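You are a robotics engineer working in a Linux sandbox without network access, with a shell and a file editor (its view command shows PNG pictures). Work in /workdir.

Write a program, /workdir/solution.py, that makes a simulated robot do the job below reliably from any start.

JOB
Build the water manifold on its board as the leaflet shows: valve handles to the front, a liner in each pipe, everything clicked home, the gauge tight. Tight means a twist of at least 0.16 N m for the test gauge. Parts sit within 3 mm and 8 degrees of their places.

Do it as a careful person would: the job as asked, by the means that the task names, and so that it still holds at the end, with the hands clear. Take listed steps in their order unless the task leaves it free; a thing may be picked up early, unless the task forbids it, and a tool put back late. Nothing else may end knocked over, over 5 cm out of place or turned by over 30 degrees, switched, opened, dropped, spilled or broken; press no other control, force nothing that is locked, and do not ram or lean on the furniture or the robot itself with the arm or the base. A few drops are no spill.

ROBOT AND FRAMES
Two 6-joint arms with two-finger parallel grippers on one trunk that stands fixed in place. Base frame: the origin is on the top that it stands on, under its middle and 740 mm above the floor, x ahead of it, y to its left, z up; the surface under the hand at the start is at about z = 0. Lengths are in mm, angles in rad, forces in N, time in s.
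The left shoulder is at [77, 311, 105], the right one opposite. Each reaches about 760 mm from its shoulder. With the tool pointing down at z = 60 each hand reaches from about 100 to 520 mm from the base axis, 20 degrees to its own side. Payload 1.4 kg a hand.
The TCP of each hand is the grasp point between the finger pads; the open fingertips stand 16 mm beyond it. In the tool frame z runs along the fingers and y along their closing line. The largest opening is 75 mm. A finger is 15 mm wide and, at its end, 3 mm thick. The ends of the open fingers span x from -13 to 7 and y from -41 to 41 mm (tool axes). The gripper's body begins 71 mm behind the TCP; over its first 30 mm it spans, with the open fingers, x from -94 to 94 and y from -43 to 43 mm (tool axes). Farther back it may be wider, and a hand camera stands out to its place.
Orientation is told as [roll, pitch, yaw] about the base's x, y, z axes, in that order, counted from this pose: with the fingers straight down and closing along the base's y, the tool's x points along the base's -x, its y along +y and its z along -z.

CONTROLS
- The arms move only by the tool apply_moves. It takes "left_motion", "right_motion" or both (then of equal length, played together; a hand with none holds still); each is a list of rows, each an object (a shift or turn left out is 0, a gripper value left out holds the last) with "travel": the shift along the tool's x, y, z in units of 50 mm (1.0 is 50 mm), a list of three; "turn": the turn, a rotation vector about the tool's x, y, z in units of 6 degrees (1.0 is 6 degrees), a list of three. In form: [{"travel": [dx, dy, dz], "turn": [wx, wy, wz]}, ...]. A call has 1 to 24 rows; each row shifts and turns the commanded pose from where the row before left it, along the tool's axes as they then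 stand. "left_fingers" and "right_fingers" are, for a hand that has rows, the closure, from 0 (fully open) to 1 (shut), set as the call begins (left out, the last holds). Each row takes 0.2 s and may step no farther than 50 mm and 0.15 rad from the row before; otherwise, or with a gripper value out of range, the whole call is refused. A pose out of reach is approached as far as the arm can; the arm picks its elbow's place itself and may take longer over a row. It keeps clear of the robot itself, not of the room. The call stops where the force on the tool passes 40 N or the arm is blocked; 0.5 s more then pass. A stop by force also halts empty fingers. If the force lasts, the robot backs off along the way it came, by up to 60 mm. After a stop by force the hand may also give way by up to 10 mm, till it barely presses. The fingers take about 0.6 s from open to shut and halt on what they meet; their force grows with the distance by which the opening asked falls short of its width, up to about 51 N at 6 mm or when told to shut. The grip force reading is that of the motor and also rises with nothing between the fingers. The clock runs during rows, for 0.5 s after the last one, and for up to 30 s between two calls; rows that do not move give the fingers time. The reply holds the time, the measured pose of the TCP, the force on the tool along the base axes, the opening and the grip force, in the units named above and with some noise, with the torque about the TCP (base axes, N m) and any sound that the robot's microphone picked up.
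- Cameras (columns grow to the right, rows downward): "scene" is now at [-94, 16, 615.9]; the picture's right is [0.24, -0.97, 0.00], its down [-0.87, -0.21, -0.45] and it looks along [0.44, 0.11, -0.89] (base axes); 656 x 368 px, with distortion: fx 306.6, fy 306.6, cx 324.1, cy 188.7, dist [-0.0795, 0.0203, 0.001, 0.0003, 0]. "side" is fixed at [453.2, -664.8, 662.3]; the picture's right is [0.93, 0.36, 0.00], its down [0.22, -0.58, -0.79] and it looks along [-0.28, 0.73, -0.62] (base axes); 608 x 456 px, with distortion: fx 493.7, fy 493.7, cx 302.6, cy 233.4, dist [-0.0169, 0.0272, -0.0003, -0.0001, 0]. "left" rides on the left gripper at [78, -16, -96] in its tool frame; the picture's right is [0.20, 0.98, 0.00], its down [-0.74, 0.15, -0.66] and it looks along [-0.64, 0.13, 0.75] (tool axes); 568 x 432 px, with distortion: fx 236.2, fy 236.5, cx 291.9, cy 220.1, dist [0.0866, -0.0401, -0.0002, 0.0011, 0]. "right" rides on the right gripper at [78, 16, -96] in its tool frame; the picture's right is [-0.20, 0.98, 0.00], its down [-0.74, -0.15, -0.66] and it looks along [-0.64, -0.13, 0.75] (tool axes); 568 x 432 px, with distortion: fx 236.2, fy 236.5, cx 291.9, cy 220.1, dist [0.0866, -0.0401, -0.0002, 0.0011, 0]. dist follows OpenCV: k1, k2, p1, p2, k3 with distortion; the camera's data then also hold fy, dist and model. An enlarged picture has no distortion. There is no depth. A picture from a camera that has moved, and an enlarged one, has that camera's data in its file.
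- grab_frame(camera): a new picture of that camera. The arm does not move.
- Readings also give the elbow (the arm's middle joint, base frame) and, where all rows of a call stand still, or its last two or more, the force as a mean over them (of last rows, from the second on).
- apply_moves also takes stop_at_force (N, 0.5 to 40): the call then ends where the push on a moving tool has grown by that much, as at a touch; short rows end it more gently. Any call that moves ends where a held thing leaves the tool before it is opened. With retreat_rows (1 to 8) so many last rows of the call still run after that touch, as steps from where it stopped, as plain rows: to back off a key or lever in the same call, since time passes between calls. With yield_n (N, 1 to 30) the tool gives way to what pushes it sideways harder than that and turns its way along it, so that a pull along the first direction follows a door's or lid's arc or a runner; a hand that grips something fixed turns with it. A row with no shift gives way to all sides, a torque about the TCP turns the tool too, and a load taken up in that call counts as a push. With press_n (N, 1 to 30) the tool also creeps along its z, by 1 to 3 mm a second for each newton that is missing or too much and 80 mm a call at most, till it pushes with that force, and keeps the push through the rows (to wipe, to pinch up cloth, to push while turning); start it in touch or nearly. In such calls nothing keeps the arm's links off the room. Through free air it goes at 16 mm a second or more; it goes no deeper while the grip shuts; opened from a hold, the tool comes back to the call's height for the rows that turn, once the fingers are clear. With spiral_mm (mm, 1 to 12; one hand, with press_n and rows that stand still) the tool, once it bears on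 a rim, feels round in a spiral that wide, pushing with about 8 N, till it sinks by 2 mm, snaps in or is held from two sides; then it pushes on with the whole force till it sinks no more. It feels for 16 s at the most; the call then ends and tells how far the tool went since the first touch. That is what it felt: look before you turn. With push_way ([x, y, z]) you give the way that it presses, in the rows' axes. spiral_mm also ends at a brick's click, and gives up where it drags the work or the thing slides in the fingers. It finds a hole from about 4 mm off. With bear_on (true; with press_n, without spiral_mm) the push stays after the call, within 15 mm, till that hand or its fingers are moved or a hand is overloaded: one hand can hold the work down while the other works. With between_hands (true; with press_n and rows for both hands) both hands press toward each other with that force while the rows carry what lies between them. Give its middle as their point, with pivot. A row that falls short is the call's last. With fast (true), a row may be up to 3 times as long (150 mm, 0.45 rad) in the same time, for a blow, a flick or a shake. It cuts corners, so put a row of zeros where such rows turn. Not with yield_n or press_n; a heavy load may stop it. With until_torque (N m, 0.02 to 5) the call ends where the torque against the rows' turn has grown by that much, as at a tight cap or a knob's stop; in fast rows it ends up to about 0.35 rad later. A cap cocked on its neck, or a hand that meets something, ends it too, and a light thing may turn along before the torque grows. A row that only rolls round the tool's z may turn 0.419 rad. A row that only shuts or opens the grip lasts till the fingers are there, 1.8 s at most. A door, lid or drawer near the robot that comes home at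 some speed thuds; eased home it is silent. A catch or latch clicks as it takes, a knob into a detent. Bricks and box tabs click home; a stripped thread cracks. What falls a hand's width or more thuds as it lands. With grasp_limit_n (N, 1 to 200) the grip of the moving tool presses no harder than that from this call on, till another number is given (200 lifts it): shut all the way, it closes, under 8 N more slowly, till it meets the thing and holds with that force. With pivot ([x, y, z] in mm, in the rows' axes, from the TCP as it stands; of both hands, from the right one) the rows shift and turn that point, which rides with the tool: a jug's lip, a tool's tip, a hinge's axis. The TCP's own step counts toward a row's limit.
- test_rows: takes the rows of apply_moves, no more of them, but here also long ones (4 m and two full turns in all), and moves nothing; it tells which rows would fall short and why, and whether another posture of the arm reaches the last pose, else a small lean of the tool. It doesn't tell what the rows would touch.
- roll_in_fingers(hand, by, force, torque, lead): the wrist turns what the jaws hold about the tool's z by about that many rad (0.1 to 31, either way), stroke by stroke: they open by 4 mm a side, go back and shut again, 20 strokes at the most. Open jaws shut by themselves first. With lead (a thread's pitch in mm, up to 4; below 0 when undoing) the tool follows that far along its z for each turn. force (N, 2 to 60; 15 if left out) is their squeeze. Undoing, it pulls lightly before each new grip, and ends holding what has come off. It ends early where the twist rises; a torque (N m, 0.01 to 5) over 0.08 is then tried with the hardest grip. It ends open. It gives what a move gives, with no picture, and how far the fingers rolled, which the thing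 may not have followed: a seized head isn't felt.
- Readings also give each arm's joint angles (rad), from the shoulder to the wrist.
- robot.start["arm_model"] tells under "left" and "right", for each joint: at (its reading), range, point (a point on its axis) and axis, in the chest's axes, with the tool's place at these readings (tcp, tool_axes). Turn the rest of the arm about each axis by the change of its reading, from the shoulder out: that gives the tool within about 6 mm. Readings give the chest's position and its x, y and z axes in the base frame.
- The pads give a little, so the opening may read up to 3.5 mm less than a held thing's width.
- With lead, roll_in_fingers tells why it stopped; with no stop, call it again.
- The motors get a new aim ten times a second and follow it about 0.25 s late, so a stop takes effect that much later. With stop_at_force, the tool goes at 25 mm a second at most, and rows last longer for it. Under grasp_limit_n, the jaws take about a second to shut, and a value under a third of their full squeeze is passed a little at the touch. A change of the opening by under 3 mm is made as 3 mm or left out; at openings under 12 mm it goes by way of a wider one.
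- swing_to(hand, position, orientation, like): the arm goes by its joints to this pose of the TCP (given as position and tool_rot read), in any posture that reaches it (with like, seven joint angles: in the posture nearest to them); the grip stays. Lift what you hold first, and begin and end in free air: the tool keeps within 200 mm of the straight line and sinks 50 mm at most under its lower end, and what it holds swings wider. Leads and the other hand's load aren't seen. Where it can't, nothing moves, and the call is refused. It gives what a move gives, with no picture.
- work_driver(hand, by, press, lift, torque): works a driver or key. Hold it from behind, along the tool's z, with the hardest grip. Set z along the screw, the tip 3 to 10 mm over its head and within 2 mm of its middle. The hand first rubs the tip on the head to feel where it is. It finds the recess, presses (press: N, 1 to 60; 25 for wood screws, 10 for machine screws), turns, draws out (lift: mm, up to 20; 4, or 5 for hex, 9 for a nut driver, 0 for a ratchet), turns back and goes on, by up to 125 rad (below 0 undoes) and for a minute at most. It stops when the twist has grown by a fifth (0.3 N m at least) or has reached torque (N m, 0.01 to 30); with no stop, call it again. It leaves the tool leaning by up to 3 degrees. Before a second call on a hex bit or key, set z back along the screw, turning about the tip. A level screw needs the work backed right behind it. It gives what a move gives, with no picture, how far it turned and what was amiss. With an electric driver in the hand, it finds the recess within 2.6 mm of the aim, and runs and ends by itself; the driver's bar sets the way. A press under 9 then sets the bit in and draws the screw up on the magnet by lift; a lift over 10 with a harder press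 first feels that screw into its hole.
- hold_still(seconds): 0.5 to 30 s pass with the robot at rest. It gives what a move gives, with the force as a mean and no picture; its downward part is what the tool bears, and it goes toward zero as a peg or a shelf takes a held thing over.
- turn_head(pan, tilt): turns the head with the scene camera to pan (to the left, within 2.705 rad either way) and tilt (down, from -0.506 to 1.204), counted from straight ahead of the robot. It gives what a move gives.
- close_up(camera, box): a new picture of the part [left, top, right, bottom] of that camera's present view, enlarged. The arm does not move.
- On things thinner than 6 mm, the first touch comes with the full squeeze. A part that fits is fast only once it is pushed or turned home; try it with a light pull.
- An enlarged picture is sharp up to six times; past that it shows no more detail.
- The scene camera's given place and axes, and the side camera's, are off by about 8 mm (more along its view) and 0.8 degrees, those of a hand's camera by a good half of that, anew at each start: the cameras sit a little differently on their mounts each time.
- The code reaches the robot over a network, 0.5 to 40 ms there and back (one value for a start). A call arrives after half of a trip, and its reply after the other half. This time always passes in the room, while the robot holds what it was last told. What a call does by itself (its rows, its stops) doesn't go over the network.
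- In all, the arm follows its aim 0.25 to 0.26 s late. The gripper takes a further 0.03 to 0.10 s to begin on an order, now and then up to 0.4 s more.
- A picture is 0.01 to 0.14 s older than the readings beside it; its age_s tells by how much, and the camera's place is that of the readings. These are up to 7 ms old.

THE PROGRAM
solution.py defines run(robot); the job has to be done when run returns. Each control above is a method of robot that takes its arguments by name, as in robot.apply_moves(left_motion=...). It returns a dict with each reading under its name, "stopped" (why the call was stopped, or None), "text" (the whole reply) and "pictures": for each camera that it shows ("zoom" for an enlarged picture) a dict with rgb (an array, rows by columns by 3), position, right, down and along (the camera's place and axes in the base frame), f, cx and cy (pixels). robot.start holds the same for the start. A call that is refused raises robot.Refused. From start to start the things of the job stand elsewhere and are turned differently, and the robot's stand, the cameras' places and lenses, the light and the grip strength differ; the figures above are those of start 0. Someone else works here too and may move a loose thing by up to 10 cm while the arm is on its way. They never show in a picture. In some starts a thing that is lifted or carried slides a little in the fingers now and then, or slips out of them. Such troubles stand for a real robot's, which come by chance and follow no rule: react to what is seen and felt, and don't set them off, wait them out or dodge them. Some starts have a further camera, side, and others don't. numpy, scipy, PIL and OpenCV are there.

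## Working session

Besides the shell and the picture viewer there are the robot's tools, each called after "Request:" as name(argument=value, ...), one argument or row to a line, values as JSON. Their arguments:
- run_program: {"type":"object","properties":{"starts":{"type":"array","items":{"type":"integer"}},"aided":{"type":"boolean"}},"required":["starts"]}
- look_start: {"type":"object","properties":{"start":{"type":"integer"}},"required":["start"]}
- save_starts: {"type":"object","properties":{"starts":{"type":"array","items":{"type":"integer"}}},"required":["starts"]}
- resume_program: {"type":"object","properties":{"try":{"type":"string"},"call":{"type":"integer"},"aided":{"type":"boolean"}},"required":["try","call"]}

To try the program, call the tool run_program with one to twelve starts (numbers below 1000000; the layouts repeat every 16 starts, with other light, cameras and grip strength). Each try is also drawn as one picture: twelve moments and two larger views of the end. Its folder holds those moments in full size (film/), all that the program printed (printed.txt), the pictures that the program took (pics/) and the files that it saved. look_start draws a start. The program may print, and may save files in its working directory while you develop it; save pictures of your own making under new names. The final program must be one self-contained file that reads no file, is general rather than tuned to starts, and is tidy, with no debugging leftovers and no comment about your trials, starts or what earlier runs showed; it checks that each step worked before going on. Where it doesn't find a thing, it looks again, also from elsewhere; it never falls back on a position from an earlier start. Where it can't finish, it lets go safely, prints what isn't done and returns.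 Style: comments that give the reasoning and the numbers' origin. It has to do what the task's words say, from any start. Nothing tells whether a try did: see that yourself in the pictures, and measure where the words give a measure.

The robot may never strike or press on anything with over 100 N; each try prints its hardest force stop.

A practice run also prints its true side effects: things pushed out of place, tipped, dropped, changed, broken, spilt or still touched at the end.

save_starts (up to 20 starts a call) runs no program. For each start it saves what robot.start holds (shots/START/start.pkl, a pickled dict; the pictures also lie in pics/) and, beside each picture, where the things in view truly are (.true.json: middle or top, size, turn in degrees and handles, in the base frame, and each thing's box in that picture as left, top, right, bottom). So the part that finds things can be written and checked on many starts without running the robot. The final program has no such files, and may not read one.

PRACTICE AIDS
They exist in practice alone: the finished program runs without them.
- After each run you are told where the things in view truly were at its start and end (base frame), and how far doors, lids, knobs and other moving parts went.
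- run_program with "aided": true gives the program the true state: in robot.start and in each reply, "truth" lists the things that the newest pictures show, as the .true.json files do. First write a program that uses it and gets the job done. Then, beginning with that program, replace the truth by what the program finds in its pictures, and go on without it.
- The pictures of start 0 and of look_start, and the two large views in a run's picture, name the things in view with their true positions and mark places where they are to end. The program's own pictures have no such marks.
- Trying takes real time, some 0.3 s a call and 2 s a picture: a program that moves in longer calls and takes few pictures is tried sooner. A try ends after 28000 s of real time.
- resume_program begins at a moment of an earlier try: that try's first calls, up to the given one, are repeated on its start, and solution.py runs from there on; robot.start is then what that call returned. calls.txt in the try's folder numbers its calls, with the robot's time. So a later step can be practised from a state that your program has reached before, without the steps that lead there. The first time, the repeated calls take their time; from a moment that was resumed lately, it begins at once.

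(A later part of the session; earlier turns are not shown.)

```bash
cd /workdir && cat src/g_find.py
```

```text
# ---------------------------------------------------------------------------------------------
# Finding things
# ---------------------------------------------------------------------------------------------

def kind_of(name):
    return name.split()[-1]


def grid(region, step):
    """Points on the table in a region (x0, x1, y0, y1)."""
    x, y = np.meshgrid(np.arange(*region[:2], step), np.arange(*region[2:], step))
    return np.c_[x.ravel(), y.ravel(), np.zeros(x.size)]


def around(point, reach):
    return point[0] - reach, point[0] + reach, point[1] - reach, point[1] + reach


RACKS = ('pipe rack', 'liner rack', 'holder')
# A guess at a thing's pose on a parent that has held up in a view, and where its middle then is.
Lead = namedtuple('Lead', 'merit match parent pose place')


class Finder:
    # Grid step and headings to try. The fixtures face the robot; loose things may lie anyhow.
    GRIDS = {
        'board': (8, np.arange(-20, 21, 2.5)), 'leaflet': (9, np.arange(-36, 37, 3)),
        'rack': (5, np.arange(-20, 21, 4)), 'bar': (6, np.arange(-180, 180, 3)),
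        'clamp': (3, np.arange(0, 180, 10)), 'valve': (3, np.arange(0, 360, 60)),
        'gauge': (3, [0]), 'cap': (2.5, [0]), 'pipe': (2.5, [0]), 'liner': (2, [0]),
    }
    # For a part that may have fallen: the step in heading, the tilts at which it rests on a flat top,
    # and the turns about its own axis. A valve on its side rolls till its handle touches the table.
    FALLS = {
        'bar': (4, (0, 90), (0, 180)), 'clamp': (15, (0, 90, 162), (0, 90)), 'valve': (15, (0, 90, 180), (0, 103, 257)),
        'gauge': (24, (52, 90, 180), (0,)), 'cap': (24, (0, 90, 180), (0,)), 'pipe': (10, (0, 90), (0,)),
        'liner': (24, (0, 84, 180), (0,)),
    }
    LEANINGS = (0, 25, 50, 70, 110, 135, 160)   # further tilts, of a part that leans on something
    SURE = 1.6      # the merit that a part in plain view reaches
    LOOSE = ['bar', 'first clamp', 'second clamp'] + [f'{c} {kind}' for kind in ('valve', 'cap') for c in OUTLETS]

    def __init__(self, rig):
        self.rig, self.world = rig, rig.world
        shapes = {'board': board_shape(), 'leaflet': leaflet_shape(), 'bar': bar_shape(),
                  'pipe rack': rack_shape('wood', 20, 24), 'liner rack': rack_shape('brown', 17, 14),
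                  'gauge': gauge_shape(), 'holder': holder_shape(),
                  'first clamp': clamp_shape(), 'second clamp': clamp_shape()}
        for colour in OUTLETS:
            shapes.update({colour + ' valve': valve_shape(colour), colour + ' pipe': pipe_shape(colour),
                           colour + ' liner': liner_shape(), colour + ' cap': cap_shape(colour)})
        for name, shape in shapes.items():
            self.world.add(name, shape)
        self.boxes = self.first_seen = None     # the head camera's tiles, and what they showed in the survey
        self.astray = set()     # the parts that may lie anyhow
        self.stands = {name: [(parent, seat)] for name, parent, seat in steps()}    # what they may have dropped into
        self.hunts = {}         # for each lost part, the leads that are still to be followed
        self.empty = {name: [] for name in self.stands}     # where close looks did not find them

    def known(self, name):
        return self.world.things[name].parent is not None

    def free_spot(self, name, pose, parent=None):
        """Whether a thing could be at this pose without being inside another than its parent, or a cap's liner."""
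        middle = self.world.things[name].shape.middle(pose)
        for other, shape, at, _ in self.world.screens(self.world.frames()):
            if other not in (name, parent) and (kind_of(name), kind_of(other)) != ('cap', 'liner'):
                point = inverse(at) @ np.r_[middle, 1]
                if any(np.all(solid.planes @ point < 0) for solid in shape.solids):
                    return False
        return True

    def turn_to_handle(self, view, name, frames):
        """The turn about a valve's axis after which its handle meets most of its colour."""
        pose, camera = frames[name][0], frames[view.camera + ' camera'][0]
        *body, ring = self.world.things[name].shape.solids[:4]
        turns = spin(2, np.arange(0, 360, 3) * DEG)
        # Points toward the outer face; the inner one mirrors the brass.
        handle = np.array([(HANDLE_X - 1, y, z) for y in range(-7, 8, 2) for z in range(26, 60, 4)])
        points = carry(turns, handle).reshape(-1, 3)
        eye = (inverse(pose) @ camera)[:3, 3]
        # The ring and the leaflet may have the same colour; what is before them tells nothing either.
        beyond = 3 * points - 2 * eye
        blind = np.any([ring.hides(eye, beyond, 1)] + [solid.hides(eye, points, 0) for solid in body], 0)
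        for other, shape, at, grow in self.world.screens(frames, view.camera):
            if other != name:
                ends = beyond if other == 'leaflet' else points
                blind |= shape.hides((inverse(at) @ camera)[:3, 3], carry(inverse(at) @ pose, ends), grow)
        pixels = view.pixels(carry(inverse(camera) @ pose, points))
        tint = view.look_up(view.colour_maps(1), list(COLOURS).index(name.split()[0]), pixels)
        scores = ((tint - 0.4) * ~blind).reshape(len(turns), -1).sum(1)
        return turns[sum(np.roll(scores, k) for k in range(-2, 3)).argmax()]

    def try_pose(self, name, view, parent, pose, spread):
        self.world.put(name, parent, pose, spread)
        if parent in SIDE:
            self.loosen(name, 3)
        return self.world.fit(view, [name])

    def leads(self, name, guesses, edges=0.0, odd=0.0):
        """Fits each guess (view, parent, pose, spread), and returns those that meet this share of their edges.

        Guesses at odd poses have so much less merit, and have to fit better.
        """
        world, thing, leads = self.world, self.world.things[name], []
        for view, parent, pose, spread in guesses:
            match = self.try_pose(name, view, parent, pose, spread)
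            if kind_of(name) == 'valve' and parent == 'table' and abs(pose[2, 2]) > 0.8 and match.good(name):
                turn = self.turn_to_handle(view, name, world.frames(match.state))
                pose = pose @ spin(2, match.state[thing.slot][5]) @ turn
                match = self.try_pose(name, view, parent, pose, (*spread[:5], 0.06))
            if (match.good(name) or (parent in SIDE and match.sound(name))) and match.edges[name] > edges + odd / 2:
                fitted = world.frames(match.state)[name][0]
                if self.free_spot(name, fitted, parent):
                    leads.append(Lead(match.merit(name) - odd, match, parent, pose, thing.shape.middle(fitted)))
        thing.parent = None
        return leads

    def choose(self, name, leads, least=0.0):
        """Takes the best lead for true, if it has this merit."""
        best = max(leads, key=lambda lead: lead.merit, default=None)
        if best is None or best.merit <= least:
            return False
        self.world.things[name].parent, self.world.things[name].pose = best.parent, best.pose
        self.world.accept(best.match)
        return True

    def candidates(self, name, views, places, turns, count, unheeded=()):
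        """The views and poses that score best for a thing, away from the unheeded things."""
        world = self.world
        world.things[name].parent = None
        found = [(score, view, pose) for view in views
                 for score, pose in world.scan(world.without(view, unheeded), world.things[name].shape, places, turns,
                                               self.GRIDS[kind_of(name)][0], count + 1)
                 if self.free_spot(name, pose)]
        found.sort(key=lambda entry: -entry[0])
        return [(view, pose) for score, view, pose in found[:count] if score > 0.75 * found[0][0]]

    def search(self, name, views, region, least=0.0):
        """Looks for a thing that stands upright somewhere in a region of the table."""
        step, yaws = self.GRIDS[kind_of(name)]
        places = grid(region, step) + GAUGE_REST * (name == 'gauge') * UP
        # The place is left wide open, so that it does not pull on the camera's errors.
        spread = (4 * step, 4 * step, 0.1, 0.002, 0.002, (yaws[1] - yaws[0]) * DEG if len(yaws) > 1 else 0)
        count = 12 if name == 'white cap' else 4    # any bright patch of the table passes for white
        found = self.candidates(name, views, places, spin(2, np.array(yaws) * DEG), count)
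        return self.choose(name, self.leads(name, [(view, 'table', pose, spread) for view, pose in found]), least)

    def fallen(self, name, views, region, edges=0.0):
        """Leads to a part that has dropped into its rack or seat, onto the bare table, or else anyhow on anything low."""
        world, shape, kind = self.world, self.world.things[name].shape, kind_of(name)
        pace, rests, rolls = self.FALLS[kind]

        def turns(tilts):
            counts = np.int32(360 / pace * np.sin(np.array(tilts) * DEG) ** shape.is_round) + 1
            return shape.grounded(np.concatenate([spin(2, np.arange(n) * 2 * np.pi / n) @ spin(1, tilt * DEG) @ spin(2, roll * DEG)
                                                  for tilt, n in zip(tilts, counts) for roll in rolls]))

        spread = (0.7, 0.7, 3, 0.02, 0.02, 0.3 * (kind == 'valve'))
        leads = self.leads(name, [(view, *stand, spread) for stand in self.stands[name] for view in views], edges, 0.15)
        places = grid(region, self.GRIDS[kind][0])
        places[:, 2] = Room(world, 'left', [name, 'leaflet', *SIDE]).tops(places)
        # Bits of other things pass for parts, and most of all the leaflet's pictures.
        for tilts, top, unheeded in ((rests, 1, [*world.things, *SIDE]),
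                                     ({*rests, *self.LEANINGS[:2 if kind == 'bar' else None]}, 60, ['leaflet', *SIDE])):
            for view, pose in self.candidates(name, views, places[places[:, 2] < top], turns(sorted(tilts)), 10, unheeded):
                leans, raised = round(lean(pose) / DEG) not in rests, carry(pose, shape.corners())[:, 2].min() > 1
                spread = (7, 7, 7, 0.2, 0.2, 0.2) if leans else (7, 7, 1.5, 0.06, 0.06, 0.2)
                leads += self.leads(name, [(view, 'table', pose, spread)], edges, 0.15 * leans + 0.15 * raised)
            if any(lead.merit > self.SURE and not self.was_empty(name, lead.place) for lead in leads):
                break
        return leads

    def was_empty(self, name, place):
        return any(length(place - other) < 30 for other in self.empty[name])

    def inspect(self, view, name, place):
        """Makes out how a part lies near a place: in a hand's whole view, then in an enlarged picture."""
        world = self.world
        self.astray.add(name)
        leads = [lead for lead in self.fallen(name, [view], around(place, 130))
                 if not self.was_empty(name, lead.place) or length(lead.place - place) < 30]
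        if self.choose(name, leads, 1.2):
            # Enlarged, a part meets over 70 % of its edges; a shiny valve some fewer.
            middle, close = world.middle(name), self.close_up(view.camera, name, 18)
            if self.choose(name, self.fallen(name, [close], around(middle, 24), 0.6 if kind_of(name) == 'valve' else 0.68), 1.3):
                if world.things[name].parent == 'table':
                    # One picture gives its distance poorly, but it has to touch what it lies on.
                    points = carry(world.pose(name), world.things[name].shape.skin(5))
                    tops = Room(world, 'left', [name, *SIDE]).tops(points)
                    lowest = np.argmin(points[:, 2] - tops)
                    if abs(points[lowest, 2] - tops[lowest]) < 6:
                        world.observe_height(name, points[lowest], tops[lowest])
                return True
            self.empty[name].append(middle)
        self.empty[name].append(place)
        return False

    def share_in(self, view, name, frames):
        camera = frames[view.camera + ' camera'][0]
        return view.shows(carry(inverse(camera) @ frames[name][0], self.world.things[name].shape.skin(16))).mean()

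    def in_sight(self, view, wanted=None):
        """The wanted thing, and those known that a view shows large enough to be told from chance edges."""
        world, frames = self.world, self.world.frames()
        eye = frames[view.camera + ' camera'][0][:3, 3]
        return [name for name, thing in world.things.items() if name == wanted or (
                name in frames and thing.slot and thing.parent not in SIDE and name not in ('leaflet', 'holder')
                and self.share_in(view, name, frames) > 0.1
                and view.focal[0] * np.ptp(thing.shape.corners(), axis=0).max()
                > 28 * length(thing.shape.middle(frames[name][0]) - eye))]

    def settle(self, view, names, again=True):
        """Fixes the camera by these things together. Returns those that are where they were thought."""
        dropped = []
        for _ in range(3):
            if not names:
                break
            match = self.world.fit(view, names)
            sound = [name for name in names if match.sound(name)]
            amiss = [name for name in names if name not in sound and match.shown[name] > 0.12]
            if sound and not amiss:
                if match.strain > 7:
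                    break
                self.world.accept(match)
                # With the camera fixed, things that stand a little off are easier to find.
                return sound + self.settle(view, dropped * again, False)
            names, dropped = sound, dropped + amiss
        return []

    def fit_fingers(self, view):
        """The fingers, which always show, tell how the camera sits on the hand."""
        names = [f'{view.camera} finger {sign}' for sign in (-1, 1)]
        match = self.world.fit(view, names)
        if all(match.good(name) for name in names):
            self.world.accept(match)

    def find_board(self):
        for pan in (None, 0.0, 0.6, -0.6):
            if pan is not None:
                self.rig.call('turn_head', pan=pan, tilt=0.95)
            if self.search('board', [self.rig.view('scene')], (120, 460, -450, 450)):
                return
        raise Trouble('the board is not to be seen')

    def table_area(self):
        middle = self.world.pose('board')[1, 3]
        return 20, 590, middle - 580, middle + 580

    def fill_racks(self, tiles):
        """Finds each colour's pipe. The liners are all alike, and are looked at as they are taken."""
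        spread = (0.6, 0.6, 0.3, 0.012, 0.012, 0)     # they have play in their holes
        frames = self.world.frames()
        view = max(tiles, key=lambda tile: self.share_in(tile, 'pipe rack', frames))
        for colour, hole in zip(OUTLETS, RACK_HOLES):
            self.world.put(colour + ' liner', 'liner rack', shift(0, hole, LINER_REST), spread)
        for name in (colour + ' pipe' for colour in sorted(OUTLETS, key='white'.__eq__)):
            holes = [shift(0, hole, PIPE_REST) for hole in RACK_HOLES]
            holes = [pose for pose in holes if self.free_spot(name, frames['pipe rack'][0] @ pose)]
            if not self.known(name) and not self.choose(name, self.leads(name, [(view, 'pipe rack', pose, spread) for pose in holes])):
                self.stands[name][1:] = [('pipe rack', pose) for pose in holes]

    def outlooks(self):
        """Views, each whole and in tiles: the head's of the job's area, then the hands' of what the shoulders hide."""
        rig, middle = self.rig, self.world.pose('board')[1, 3]
        tile = np.array([(x, y, z) for x in (-130, 130) for y in (-200, 200) for z in (0, 60)], float)
        for hand in SIDE:
            rig.park(hand)
        whole = rig.view('scene')
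        self.settle(whole, ['board'])
        self.boxes = self.boxes or [rig.box('scene', tile + [x, middle + y, 0]) for y in (0, 360, -360) for x in (170, 390)]
        tiles = [rig.enlarged('scene', box) for box in self.boxes]
        for view in tiles[:2]:
            self.settle(view, ['board'])
        yield whole, tiles
        for hand in sorted(SIDE, key=lambda hand: SIDE[hand] * middle):
            for yaw in (-1.1, -0.6, 0.1, 0.9):
                try:
                    rig.park(hand, np.r_[yaw, PEERING])
                except Trouble:
                    continue
                view = rig.view(hand)
                self.settle(view, self.in_sight(view))
                yield view, [view]
            rig.park(hand)

    def survey(self):
        """Finds everything with the head camera."""
        world = self.world
        for hand in SIDE:
            self.fit_fingers(self.rig.view(hand, self.rig.robot.start['pictures'][hand]))
            self.rig.park(hand)
        self.find_board()
        middle = world.pose('board')[1, 3]
        self.rig.call('turn_head', pan=float(np.arctan2(middle, 400)), tilt=0.95)
        large = {'leaflet': (330, 560, middle - 200, middle + 200), 'bar': (100, 520, middle - 250, middle + 250)}

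        def all_found(whole, tiles, least):
            for name in [*large, 'pipe rack', 'liner rack', 'gauge'] + self.LOOSE[1:]:
                if not self.known(name):
                    self.search(name, [whole] if name in large else tiles, large.get(name, self.table_area()),
                                least * (name in self.LOOSE))
            if self.known('pipe rack') and self.known('liner rack'):
                self.fill_racks(tiles)
            return all(self.known(name) for name in ['leaflet', 'red liner', 'gauge'] + self.LOOSE)

        # A match that falls well short of a sure one may be false, and is the last resort.
        outlooks = self.outlooks()
        first = next(outlooks)
        self.first_seen = [tile.rgb for tile in first[1]]
        found = all_found(*first, 1.5) or any(all_found(*views, 1.5) for views in outlooks)
        for hand in SIDE:
            self.rig.park(hand)
        if not found:
            all_found(*first, 0)
        if self.known('gauge'):
            # The holder, which the gauge all but hides, takes over its place and the doubt about it.
            gauge, holder = world.things['gauge'], world.things['holder']
            holder.parent, holder.pose = 'table', gauge.pose @ shift(z=-GAUGE_REST)
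            holder.slot, gauge.slot = gauge.slot, holder.slot
            world.put('gauge', 'holder', shift(z=GAUGE_REST), (0.6, 0.6, 0.3, 0.005, 0.005, 0))
        for name, thing in world.things.items():
            if thing.parent == 'table' and name != 'board':
                # From so far off, the models' errors alone misplace a thing by some millimetres.
                world.doubt(thing.slot, (2, 2, 0, 0, 0, 0.005))
            elif thing.parent in RACKS:
                self.stands[name].append((thing.parent, thing.pose))

    def hunt(self, name):
        """Leads to a lost part from one view after another: sure ones at once, the best others at the end."""
        others = []
        for whole, tiles in self.outlooks():
            # What has changed since the survey comes first.
            for views in [[whole]] if name == 'bar' or whole.camera in SIDE else [
                    [tile.changed_since(earlier) for tile, earlier in zip(tiles, self.first_seen)], tiles]:
                leads = sorted(self.fallen(name, views, self.table_area()), key=lambda lead: -lead.merit)
                yield from (lead for lead in leads if lead.merit > self.SURE)
                others += [lead._replace(match=None) for lead in leads if lead.merit > 1.15]
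        others.sort(key=lambda lead: -lead.merit)
        yield from islice((lead for lead in others if not self.was_empty(name, lead.place)), 4)

    def look_again(self, name):
        """Takes a lost part to be at the next lead that has not been followed. When they run out, it starts afresh."""
        self.astray.add(name)
        leads = self.hunts.setdefault(name, self.hunt(name))
        lead = next((lead for lead in leads if not self.was_empty(name, lead.place)), None)
        for hand in SIDE:
            self.rig.park(hand)
        if lead is None:
            self.end_hunt(name)
            raise Trouble(f'the {name} is not to be found')
        aside = (lead.place - self.world.things[name].shape.middle(lead.pose)) * (lead.parent == 'table')
        self.world.put(name, lead.parent, shift(*aside) @ lead.pose, (3, 3, 1, 0.02, 0.02, 0.1))

    def forget(self, name):
        self.empty[name].append(self.world.middle(name))
        self.world.things[name].parent = None

    def end_hunt(self, name):
        self.hunts.pop(name, None)
        self.empty[name].clear()

    def spot(self, hand, name):
        """Takes a close look at a part before it is picked up, and at what stands next to it."""
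        world, rack = self.world, self.world.things[name].parent
        view, place = self.rig.view(hand), world.middle(name)
        loose = [other for other in self.in_sight(view, name)
                 if other in self.LOOSE and world.things[other].parent == 'table' and other not in self.astray]
        for other in loose:
            world.doubt(world.things[other].slot, (1, 1, 0, 0, 0, 0.1 * (kind_of(other) == 'valve')))
        sound = self.settle(view, self.in_sight(view, name))
        if rack in RACKS and name not in sound:
            world.doubt(world.things[rack].slot, (3, 6, 0, 0, 0, 0.02))
            sound += self.settle(view, [other for other in self.in_sight(view, name) if rack in (other, world.things[other].parent)])
        for other in loose:
            was = world.pose(other)
            # A neighbour matters only where the fingers could meet it, and may be too hidden to be found.
            if other == name or (other not in sound and length(was[:3, 3] - place) < 110 and world.fit(view, [other]).shown[other] > 0.5):
                if not any(self.search(other, [view], around(was[:2, 3], reach)) for reach in (25, 130)) and other != name:
                    world.put(other, 'table', was, (3, 3, 0, 0, 0, 0.1))
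        if name not in self.astray and (self.known(name) if name in loose else name in sound):
            return True
        return self.inspect(view, name, place)

    def loosen(self, name, by):
        """A held part may shift and swivel in the plane of the fingers, hardly across it."""
        world, thing = self.world, self.world.things[name]
        # A liner hangs by its thin flange, which lets it rock every way.
        turns = (0.04, 0.06, 0.04) if kind_of(name) == 'liner' else (0.004, 0.03, 0.004)
        pads = shift(GRIPS[kind_of(name)].pad[0], 0, GRIPS[kind_of(name)].pad[1])
        world.doubt(thing.slot, by * np.array([1, 0.15, 1, *turns]), inverse(thing.pose) @ pads)
        world.doubt(thing.slot, (0, 0, 0, 0, 0, 0.03 * by * (kind_of(name) == 'valve')))

    def shake(self, name):
        """Valves and pipes have a degree or so of play in their seats, and lean anew when touched."""
        if kind_of(name) in ('valve', 'pipe'):
            play = 0.012 if kind_of(name) == 'pipe' else 0.005
            self.world.doubt(self.world.things[name].slot, (0, 0, 0, play, play, 0))

    def held(self, view, name):
        """Finds a part in the fingers, where it may have slid and swivelled. Tells whether it was seen."""
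        world, thing, hand = self.world, self.world.things[name], view.camera
        self.loosen(name, 0.7)
        match = world.fit(view, [name])
        if match.sound(name) and match.edges[name] > 0.72 and match.strain < 3.5:
            world.accept(match)
            return True
        kept = world.state.copy(), world.cover.copy(), thing.pose
        tool, point = world.pose(hand), np.array(GRIPS[kind_of(name)].point, float)
        was = inverse(tool) @ world.pose(name)
        x, z = np.meshgrid(np.arange(-24, 17, 2.0), np.arange(-12, 33, 2.0))
        places = carry(tool, np.c_[x.ravel(), 0 * x.ravel() + carry(was, point[None])[0, 1], z.ravel()])
        turns = tool @ spin(1, np.arange(-48, 49, 4) * DEG) @ was
        turns[:, :3, 3] = -turns[:, :3, :3] @ point
        poses = [was] + [inverse(tool) @ pose for _, pose in world.scan(view, thing.shape, places, turns, 2, 3)]
        # Another pose has to fit clearly better than the one that is known.
        least, edges = np.array([match.merit(name), match.edges[name]]) + 0.1 if match.sound(name) else (0, 0)
        if self.choose(name, self.leads(name, [(view, hand, pose, np.zeros(6)) for pose in poses], edges), least):
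            return True
        (world.state, world.cover, thing.pose), thing.parent = kept, hand
        if match.sound(name):
            world.accept(match)
        return match.sound(name)

    def close_up(self, camera, name, margin, below=0):
        """An enlarged picture of a thing, with a margin round it and so much more of what is under it."""
        corners = carry(self.world.pose(name), self.world.things[name].shape.corners())
        box = margin * np.array([(x, y, z) for x in (-1, 1) for y in (-1, 1) for z in (-1 - below / margin, 1)])
        return self.rig.enlarged(camera, self.rig.box(camera, (corners[:, None] + box).reshape(-1, 3)))

    def sight(self, hand, name, close):
        """Looks at a held part together with the things under it. Tells whether both were seen."""
        view = self.close_up(hand, name, 8, 22) if close else self.rig.view(hand)
        return all([self.settle(view, self.in_sight(view)), self.held(view, name)])

    def cross_check(self, name):
        """A hand's camera judges distance poorly; the head's sees a held part from another side."""
        self.world.doubt(self.world.slots['scene camera'], (1.5, 1.5, 1.5, 0.002, 0.002, 0.002))
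        view = self.close_up('scene', name, 8, 60)
        if self.settle(view, self.in_sight(view)):
            self.loosen(name, 0.4)
            self.settle(view, [name])
```

```bash
cd /workdir && cat src/h_plan.py
```

```text
# ---------------------------------------------------------------------------------------------
# Choosing the hand and the grasp
# ---------------------------------------------------------------------------------------------

SPARE = 14      # how much wider than a part the fingers go down round it
HOVER = 28      # how high over its seat's mouth a part arrives
DETOUR = 4      # the cost of setting a part down on its way

Grip = namedtuple('Grip', 'width point pad headings alike depth push tilt endwise', defaults=[(0,), 0, 0, 0, False])
# A move takes a part to a seat on its parent. Of the part's tilt in the fingers, a share is made up for.
Move = namedtuple('Move', 'cost hand grasp width parent seat share spare', defaults=[1.0, SPARE])
HEADINGS = np.arange(0, 360, 15)
PITCHES = np.arange(-35, 61, 5)
ALL_PITCHES = np.arange(-180, 180, 5)

# For each kind of part: its width in the fingers; a point of it, and the point of the pads (x, z)
# that goes there; the headings from which it can be taken; the turns that leave it looking the same;
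# how deep it goes into its seat; the hardest push that it may need; and the tilt at which it still enters.
GRIPS = {
    'bar': Grip(26, (0, -4, 15.5), (0, 3), (90, 270), (0,), CRADLE_TOP - CRADLE_FLOOR, 10, 0.01),
    'clamp': Grip(24, (0, 0, 10), (0.5, 9), (0, 180), (0, 180), PIN_TOP - CRADLE_TOP, 35, 0.02),
    'gauge': Grip(50, (0, 0, 38), (0, 0), HEADINGS, HEADINGS, 10.5, 5, 0.02),
    'valve': Grip(26, (0, 0, 55), (-1, 0), (330, 345, 0, 15, 30), (0,), 20, 35, 0.02),
    'pipe': Grip(15.6, (0, 0, 70), (-1, 0), HEADINGS, HEADINGS, 21, 35, 0.03),
    'liner': Grip(15.2, (0, 0, 18.9), (1.5, 10.5), HEADINGS, HEADINGS, 18.1, 0, 0.14),
    'cap': Grip(25, (0, 0, 20), (-1, 3), HEADINGS, HEADINGS, 22, 35, 0.03),
    'hump': Grip(0, (0, 0, 17), (1, 15), HEADINGS, (0,), 12, 35, 0),    # of a clamp, under the shut fingers
}
# Further grips, with the fingertips, for parts that have fallen over. Those that close on a part's
# two ends cannot right it, but get it out of a tight place.
RIGHTING_GRIPS = {
    'bar': [Grip(15.4, (0, STUB_Y['blue'], 43), (0, 10.5), (0, 180))],
    'clamp': [Grip(24, (0, 0, 6), (0, 10.5), (0, 180)), Grip(59.6, (0, 0, 7), (0, 10), (90, 270))],
    'gauge': [Grip(50, (0, 0, 31), (0, 8), HEADINGS), Grip(45, (0, 0, 22.5), (0, 5), (0, 180), endwise=True)],
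    'valve': [Grip(26, (0, 0, 12), (0, 8), (0, 180)), Grip(26, (0, 0, 52), (0, 8), (0, 180)),
              Grip(38, (-6, 0, 50), (0, 9), (75, 90, 105, 255, 270, 285))],
    'pipe': [Grip(15.6, (0, 0, z), (1, 10.5), HEADINGS) for z in (18, 42, 66)],
    'liner': [Grip(11.7, (0, 0, 8), (0, 10.5), HEADINGS), Grip(19.6, (0, 0, 9.8), (1, 11), (0, 180), endwise=True)],
    'cap': [Grip(25, (0, 0, 15), (0, 8), HEADINGS), Grip(30.3, (0, 0, 15.1), (0, 7), (0, 180), endwise=True)],
}


def grasps(grip, pitches=PITCHES):
    """The tool's pose in the part's frame, for each pitch and heading."""
    return (shift(*grip.point) @ spin(0, grip.endwise * np.pi / 2) @ spin(2, HEADINGS * DEG)
            @ spin(1, np.pi - pitches[:, None] * DEG) @ shift(-grip.pad[0], 0, -grip.pad[1]))


def only(headings):
    """The cost that rules out all other headings."""
    return np.where(np.isin(HEADINGS, headings), 0, np.inf)


def tilt_in_fingers(held, grasp):
    """The turn about a held part's foot that would bring it back to the tilt of the planned grasp."""
    return as_six(inverse(held) @ inverse(grasp)) * [0, 0, 0, 1, 1, 0]


class Planner:
    def __init__(self, world):
        self.world = world
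        self.failed = []    # part, hand and tool pose of the looks and grasps that came to nothing

    def rises(self, name, pose, tools):
        """How far over its grasp the hand looks at a part, and how far it lifts it."""
        heights = carry(pose, self.world.things[name].shape.corners())[:, 2]
        look = max(Room.LOOSE_TOP, heights.max()) + 31 - tools[..., 2, 3]     # the fingertips stay 15 mm over it
        return look, max(25, (100 if kind_of(name) == 'pipe' else 80) - heights.min())

    def lifted(self, hand, tools, rise):
        """Tool poses so much higher. Close to the shoulder, which overhangs, they slant away along the fingers' plane."""
        away = np.clip(100 - length(tools[..., :2, 3] - arm_base(hand)[:2, 3]), 0, 35) * np.minimum(rise / 40, 1.3)
        return shift(-away * tools[..., 0, 0], -away * tools[..., 1, 0], rise) @ tools

    def raised(self, hand, tools, rise):
        """Like lifted, but leaning outward where the wrist would else be at its stop."""
        poses = self.lifted(hand, tools, rise)
        beyond = self.world.read_for(hand, np.nan_to_num(posture(hand, poses), nan=1.0))[..., 3] - JOINT_HIGH[3]
        out = poses[..., :2, 3] - arm_base(hand)[:2, 3]
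        yaw = np.arctan2(out[..., 1], out[..., 0])
        # Near the shoulder, only a third of a lean goes to the wrist.
        leaning = np.clip(np.maximum(beyond + 0.16, 3 * beyond + 0.21), 0, np.clip(rise / 170, 0.25, 0.5))
        turn = spin(2, yaw) @ spin(1, -leaning) @ spin(2, -yaw)
        poses[..., :3, :3] = (turn @ poses)[..., :3, :3]
        return poses

    def rate(self, room, tools, stops, opening, push=0.0, spare=1.0):
        """The cost of each tool pose, by the joints' room and the gaps round the hand.

        Each stop is a rise over the pose and the floor that the hand has to clear there.
        """
        hand, costs = room.hand, np.zeros(tools.shape[:-2])
        for i, (rise, floor) in enumerate(stops):
            true = posture(hand, (self.raised if floor else self.lifted)(hand, tools, rise))
            live = np.isfinite(costs) & (joint_room(true) > -0.1)
            costs[~live] = np.inf
            if not live.any():
                break
            true = true[live]
            read = self.world.read_for(hand, true)
            slack = joint_room(read) - 0.035 * spare
            if push and i == 0:
                slack = np.minimum(slack, joint_room(read + give(hand, read, -push * UP)) + 0.03 * (1 - spare))
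            tips, rest = room.clearance(true, opening, None, floor)
            gap = np.minimum(tips - 2 * spare, rest - 4 * spare)
            cost = 0.5 * np.exp(-np.maximum(slack, 0) / 0.04) + 1.5 * np.exp(-np.maximum(gap, 0) / 4)
            cost += abs(true[:, 4:] - [np.pi / 2, 0]) @ [0.2, 0.05]
            costs[live] += np.where((slack > 0) & (gap > 0), cost, np.inf)
        return costs

    def taking(self, room, name, pose, grip, pitches=PITCHES, spare=SPARE):
        tools = pose @ grasps(grip, pitches)
        look, lift = self.rises(name, pose, tools)
        stops = [(3, 0), (25, 0), (look, Room.LOOSE_TOP), (lift, Room.LOOSE_TOP)]
        costs = self.rate(room, tools, stops, grip.width + spare, 0, (spare / SPARE) ** 2)
        if kind_of(name) == 'valve':    # its turn shows best with the handle toward the camera
            costs += 0.6 * np.sin(HEADINGS * DEG) ** 2
        # The open fingers go straight down past the part, so their closing line has to be about level.
        slant = abs(tools[..., 2, 1])
        return costs + only(grip.headings) + np.where(slant < 0.35, 10 * slant ** 2, np.inf)

    def seating(self, room, name, tools, spare=1.0):
        grip = GRIPS[kind_of(name)]
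        stops = [(11 if kind_of(name) == 'liner' else 4, 0), (grip.depth + 8, 0), (grip.depth + HOVER, 1)]
        # A pitched hand pushes with its weak wrist, and its camera sees the seat from the side.
        pitch = 180 - lean(tools) / DEG
        costs = self.rate(room, tools, stops, grip.width + 10, grip.push, spare) + (pitch / 25) ** 2
        if kind_of(name) == 'gauge' and spare == 1:     # the hand has to turn it upright there
            costs += np.select([pitch < 3, pitch < 16], [0, 3], np.inf)
        return costs

    def best(self, hand, name, taking, leaving, parent, seat, turns):
        """The cheapest grasp that serves at both ends, with the part left in any of these turns."""
        grip = GRIPS[kind_of(name)]
        total = np.array([taking + np.roll(leaving, -list(HEADINGS).index(turn), 1) for turn in turns])
        turn, pitch, heading_ = np.unravel_index(total.argmin(), total.shape)
        return Move(total.min(), hand, grasps(grip)[pitch, heading_], grip.width, parent, seat @ spin(2, turns[turn] * DEG))

    def resting_places(self, room, hands):
        """A few places on the table with free room round them, the best for these arms first."""
        places = grid((120, 400, -500, 500), 10)
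        free = room.gaps(places[:, None] + np.vstack([20 * circle(6), 40 * circle(12)]) + 10 * UP, -30).min(1)
        reach = np.array([length(places[:, :2] - arm_base(hand)[:2, 3]) for hand in hands])
        costs = np.where((free > 0) & (reach.min(0) > 215), abs(reach.max(0) - 300) - 4 * free, np.inf)
        for _ in range(5):
            place = places[costs.argmin()]
            if np.isfinite(costs.min()):
                yield shift(*place)
            costs[length(places - place) < 50] = np.inf

    def relays(self, rooms, name, taking, seating, parent, seat):
        """Moves to a place on the table from which the part can be taken to its seat."""
        grip = GRIPS[kind_of(name)]
        for place in self.resting_places(rooms['left'], SIDE):
            # The part will not stand quite where it was meant to, so the way on must allow for that.
            there = {hand: [self.taking(rooms[hand], name, place @ shift(*aside), grip._replace(headings=HEADINGS))
                            for aside in 7 * circle(3)] for hand in SIDE}
            there = {hand: np.max(costs, 0) for hand, costs in there.items()}
            for turn in HEADINGS[::2] if len(grip.alike) < 3 else (0,):
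                onward = min(self.best(hand, name, np.roll(there[hand], -list(HEADINGS).index(turn), 1) + only(grip.headings),
                                       seating[hand], parent, seat, grip.alike).cost for hand in SIDE)
                for hand in SIDE:
                    move = self.best(hand, name, taking[hand], there[hand], 'table', place,
                                     (turn,) if len(grip.alike) < 3 else grip.alike)
                    yield move._replace(cost=move.cost + onward + DETOUR)

    def rightings(self, rooms, name, bias, spare):
        """Moves that take a fallen part as nearly from its top end as the table lets the hand."""
        for grip in [GRIPS[kind_of(name)], *RIGHTING_GRIPS[kind_of(name)]]:
            choice = grasps(grip, ALL_PITCHES)
            for hand in SIDE:
                costs = self.taking(rooms[hand], name, self.world.pose(name), grip, ALL_PITCHES, spare)
                costs += bias(hand, choice) + 30 * (1 if grip.endwise else abs(ALL_PITCHES[:, None]) / 180)
                yield Move(costs.min(), hand, choice.reshape(-1, 4, 4)[costs.argmin()], grip.width, 'table', None, spare=spare)

    def looks(self, rooms, name, bias):
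        """Moves that only bring a hand over a part."""
        pose = self.world.pose(name)
        tools = shift(*self.world.middle(name)) @ grasps(GRIPS['hump'])
        for hand in SIDE:
            costs = self.rate(rooms[hand], tools, [(self.rises(name, pose, tools)[0], Room.LOOSE_TOP)], 60)
            costs += bias(hand, inverse(pose) @ tools) + abs(PITCHES[:, None]) / 30
            yield Move(costs.min(), hand, inverse(pose) @ tools.reshape(-1, 4, 4)[costs.argmin()], 60 - SPARE, 'table', None)

    def plan(self, name, parent, seat, at_work, arrived):
        """The next move of a part: to its seat, or else to a place from which it can be taken there."""
        world, grip, pose = self.world, GRIPS[kind_of(name)], self.world.pose(name)
        rooms = {hand: Room(world, hand, [name, *SIDE]) for hand in SIDE}

        def bias(hand, choice):
            """Changing arms takes time; a hand over the part keeps its turn unless another is much better."""
            def unlike(tool):
                return np.minimum(3 - np.sum((pose @ choice)[..., :3, :3] * tool[:3, :3], (2, 3)), 1)

            shunned = sum(0.5 + 3 * (unlike(tool) < 0.15) for *whose, tool in self.failed if whose == [name, hand])
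            return shunned + (arrived * unlike(world.pose(hand)) if hand == at_work else 0.8 + arrived)

        def cheapest():
            return min(moves, key=lambda move: move.cost)

        taking = {hand: self.taking(rooms[hand], name, pose, grip) + bias(hand, grasps(grip)) for hand in SIDE}
        seating = {hand: self.seating(rooms[hand], name, world.pose(parent) @ seat @ grasps(grip)) for hand in SIDE}
        moves = [self.best(hand, name, taking[hand], seating[hand], parent, seat, grip.alike) for hand in SIDE]
        if world.things[name].parent != parent:
            if cheapest().cost > DETOUR + 3 and any(np.isfinite(costs).any() for costs in taking.values()):
                moves += self.relays(rooms, name, taking, seating, parent, seat)
            # From afar a part's pose may be misjudged, so the hand first goes to look.
            for spare in (SPARE, SPARE / 2):
                if cheapest().cost == np.inf:
                    moves += self.rightings(rooms, name, bias, spare) if arrived else self.looks(rooms, name, bias)
        if cheapest().cost == np.inf:
            raise Trouble(f'no grasp takes the {name} to its place')
        return cheapest()

    def pushing(self, name):
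        """The hand, and its pose against a clamp, that pushes the clamp home."""
        tools = self.world.pose(name) @ grasps(GRIPS['hump'])
        costs = {hand: self.seating(Room(self.world, hand, [name, *SIDE]), 'hump', tools) for hand in SIDE}
        hand = min(SIDE, key=lambda hand: costs[hand].min())
        if not np.isfinite(costs[hand].min()):
            raise Trouble(f'no hand gets at the {name}')
        return hand, grasps(GRIPS['hump']).reshape(-1, 4, 4)[costs[hand].argmin()]

    def setting_down(self, room, tools, move, spare=0.3):
        return self.rate(room, tools, [(3, 0), (25, 0), (85, Room.LOOSE_TOP)], move.width + 12, 0, spare)

    def aim(self, name, move, turns):
        """Fits a move to the way that the part now lies in the fingers. None if the arm cannot follow it."""
        world, grip = self.world, GRIPS[kind_of(name)]
        room, tool = Room(world, move.hand, [name, *SIDE]), world.pose(move.hand)
        held = inverse(tool) @ world.pose(name)
        tilt, shares = tilt_in_fingers(held, move.grasp), np.linspace(1, 0, 5)
        seats = move.seat @ spin(2, np.array(turns) * DEG)
        tools = world.pose(move.parent) @ seats[:, None] @ inverse(np.array([held @ nudge(tilt * (1 - share)) for share in shares]))
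        if move.parent == 'table':
            costs = self.setting_down(room, tools, move)
        else:
            costs = self.seating(room, name, tools, 0.3)
        left = (1 - shares) * length(tilt) / grip.tilt
        costs += np.where(left <= 1, 3 * left ** 2, np.inf) + 0.3 * (np.array(turns) > 0)[:, None]
        turn, share = np.unravel_index(costs.argmin(), costs.shape)
        return move._replace(seat=seats[turn], share=shares[share]) if np.isfinite(costs.min()) else None

    def rest(self, name, move):
        """A move that sets the held part on the table to be taken anew: upright, or else on its side."""
        world, shape = self.world, self.world.things[name].shape
        rooms = {hand: Room(world, hand, [name, *SIDE]) for hand in SIDE}
        room, held = rooms[move.hand], inverse(world.pose(move.hand)) @ world.pose(name)
        turns = spin(2, HEADINGS * DEG) @ spin(1, np.pi - np.arange(-70, 71, 2.5)[:, None] * DEG) @ held
        places = [*self.resting_places(room, [move.hand]), shift(*world.middle(name)[:2])]
        seats = (np.array(places)[:, None, None] @ shape.grounded(turns)).reshape(-1, 4, 4)
        seats = seats[room.gaps(carry(seats, shape.skin(16)) + 6 * UP).min(1) > 4]
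        tools, tilts = seats @ inverse(held), lean(seats)
        costs = self.setting_down(room, tools, move, 1) + ((180 - lean(tools) / DEG) / 50) ** 2
        # It rights itself while its middle is well over its foot.
        foot = shape.corners()[shape.corners()[:, 2] < 2]
        stands = tilts < 0.6 * np.arctan2(np.ptp(foot[:, :2], axis=0).min() / 2, shape.middle()[2])
        costs += np.where(stands, tilts, 30 * DEG + abs(tilts - np.pi / 2)) / (3 * DEG)
        # On its side, it has to leave a hand room to come from nearer its top end, 40 degrees off its axis.
        flat = np.flatnonzero(~stands & (costs < costs[~stands].min(initial=np.inf) + 5))
        pads = carry(tools[flat], 8 * UP[None])[:, 0]
        nexts = shift(*pads.T) @ spin(2, np.arctan2(seats[flat, 1, 2], seats[flat, 0, 2])) @ spin(1, 230 * DEG)
        nexts = nexts[:, None] @ spin(2, np.array([0, np.pi])) @ shift(z=-8)
        onward = np.full(len(seats), 10.0)
        for hand in SIDE:
            onward[flat] = np.minimum(onward[flat], self.setting_down(rooms[hand], nexts, move, 1.5).min(1))
        costs += onward * ~stands
        if not np.isfinite(costs).any():
            raise Trouble(f'there is nowhere to set the {name} down')
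        return move._replace(parent='table', seat=seats[costs.argmin()], share=1.0)
```

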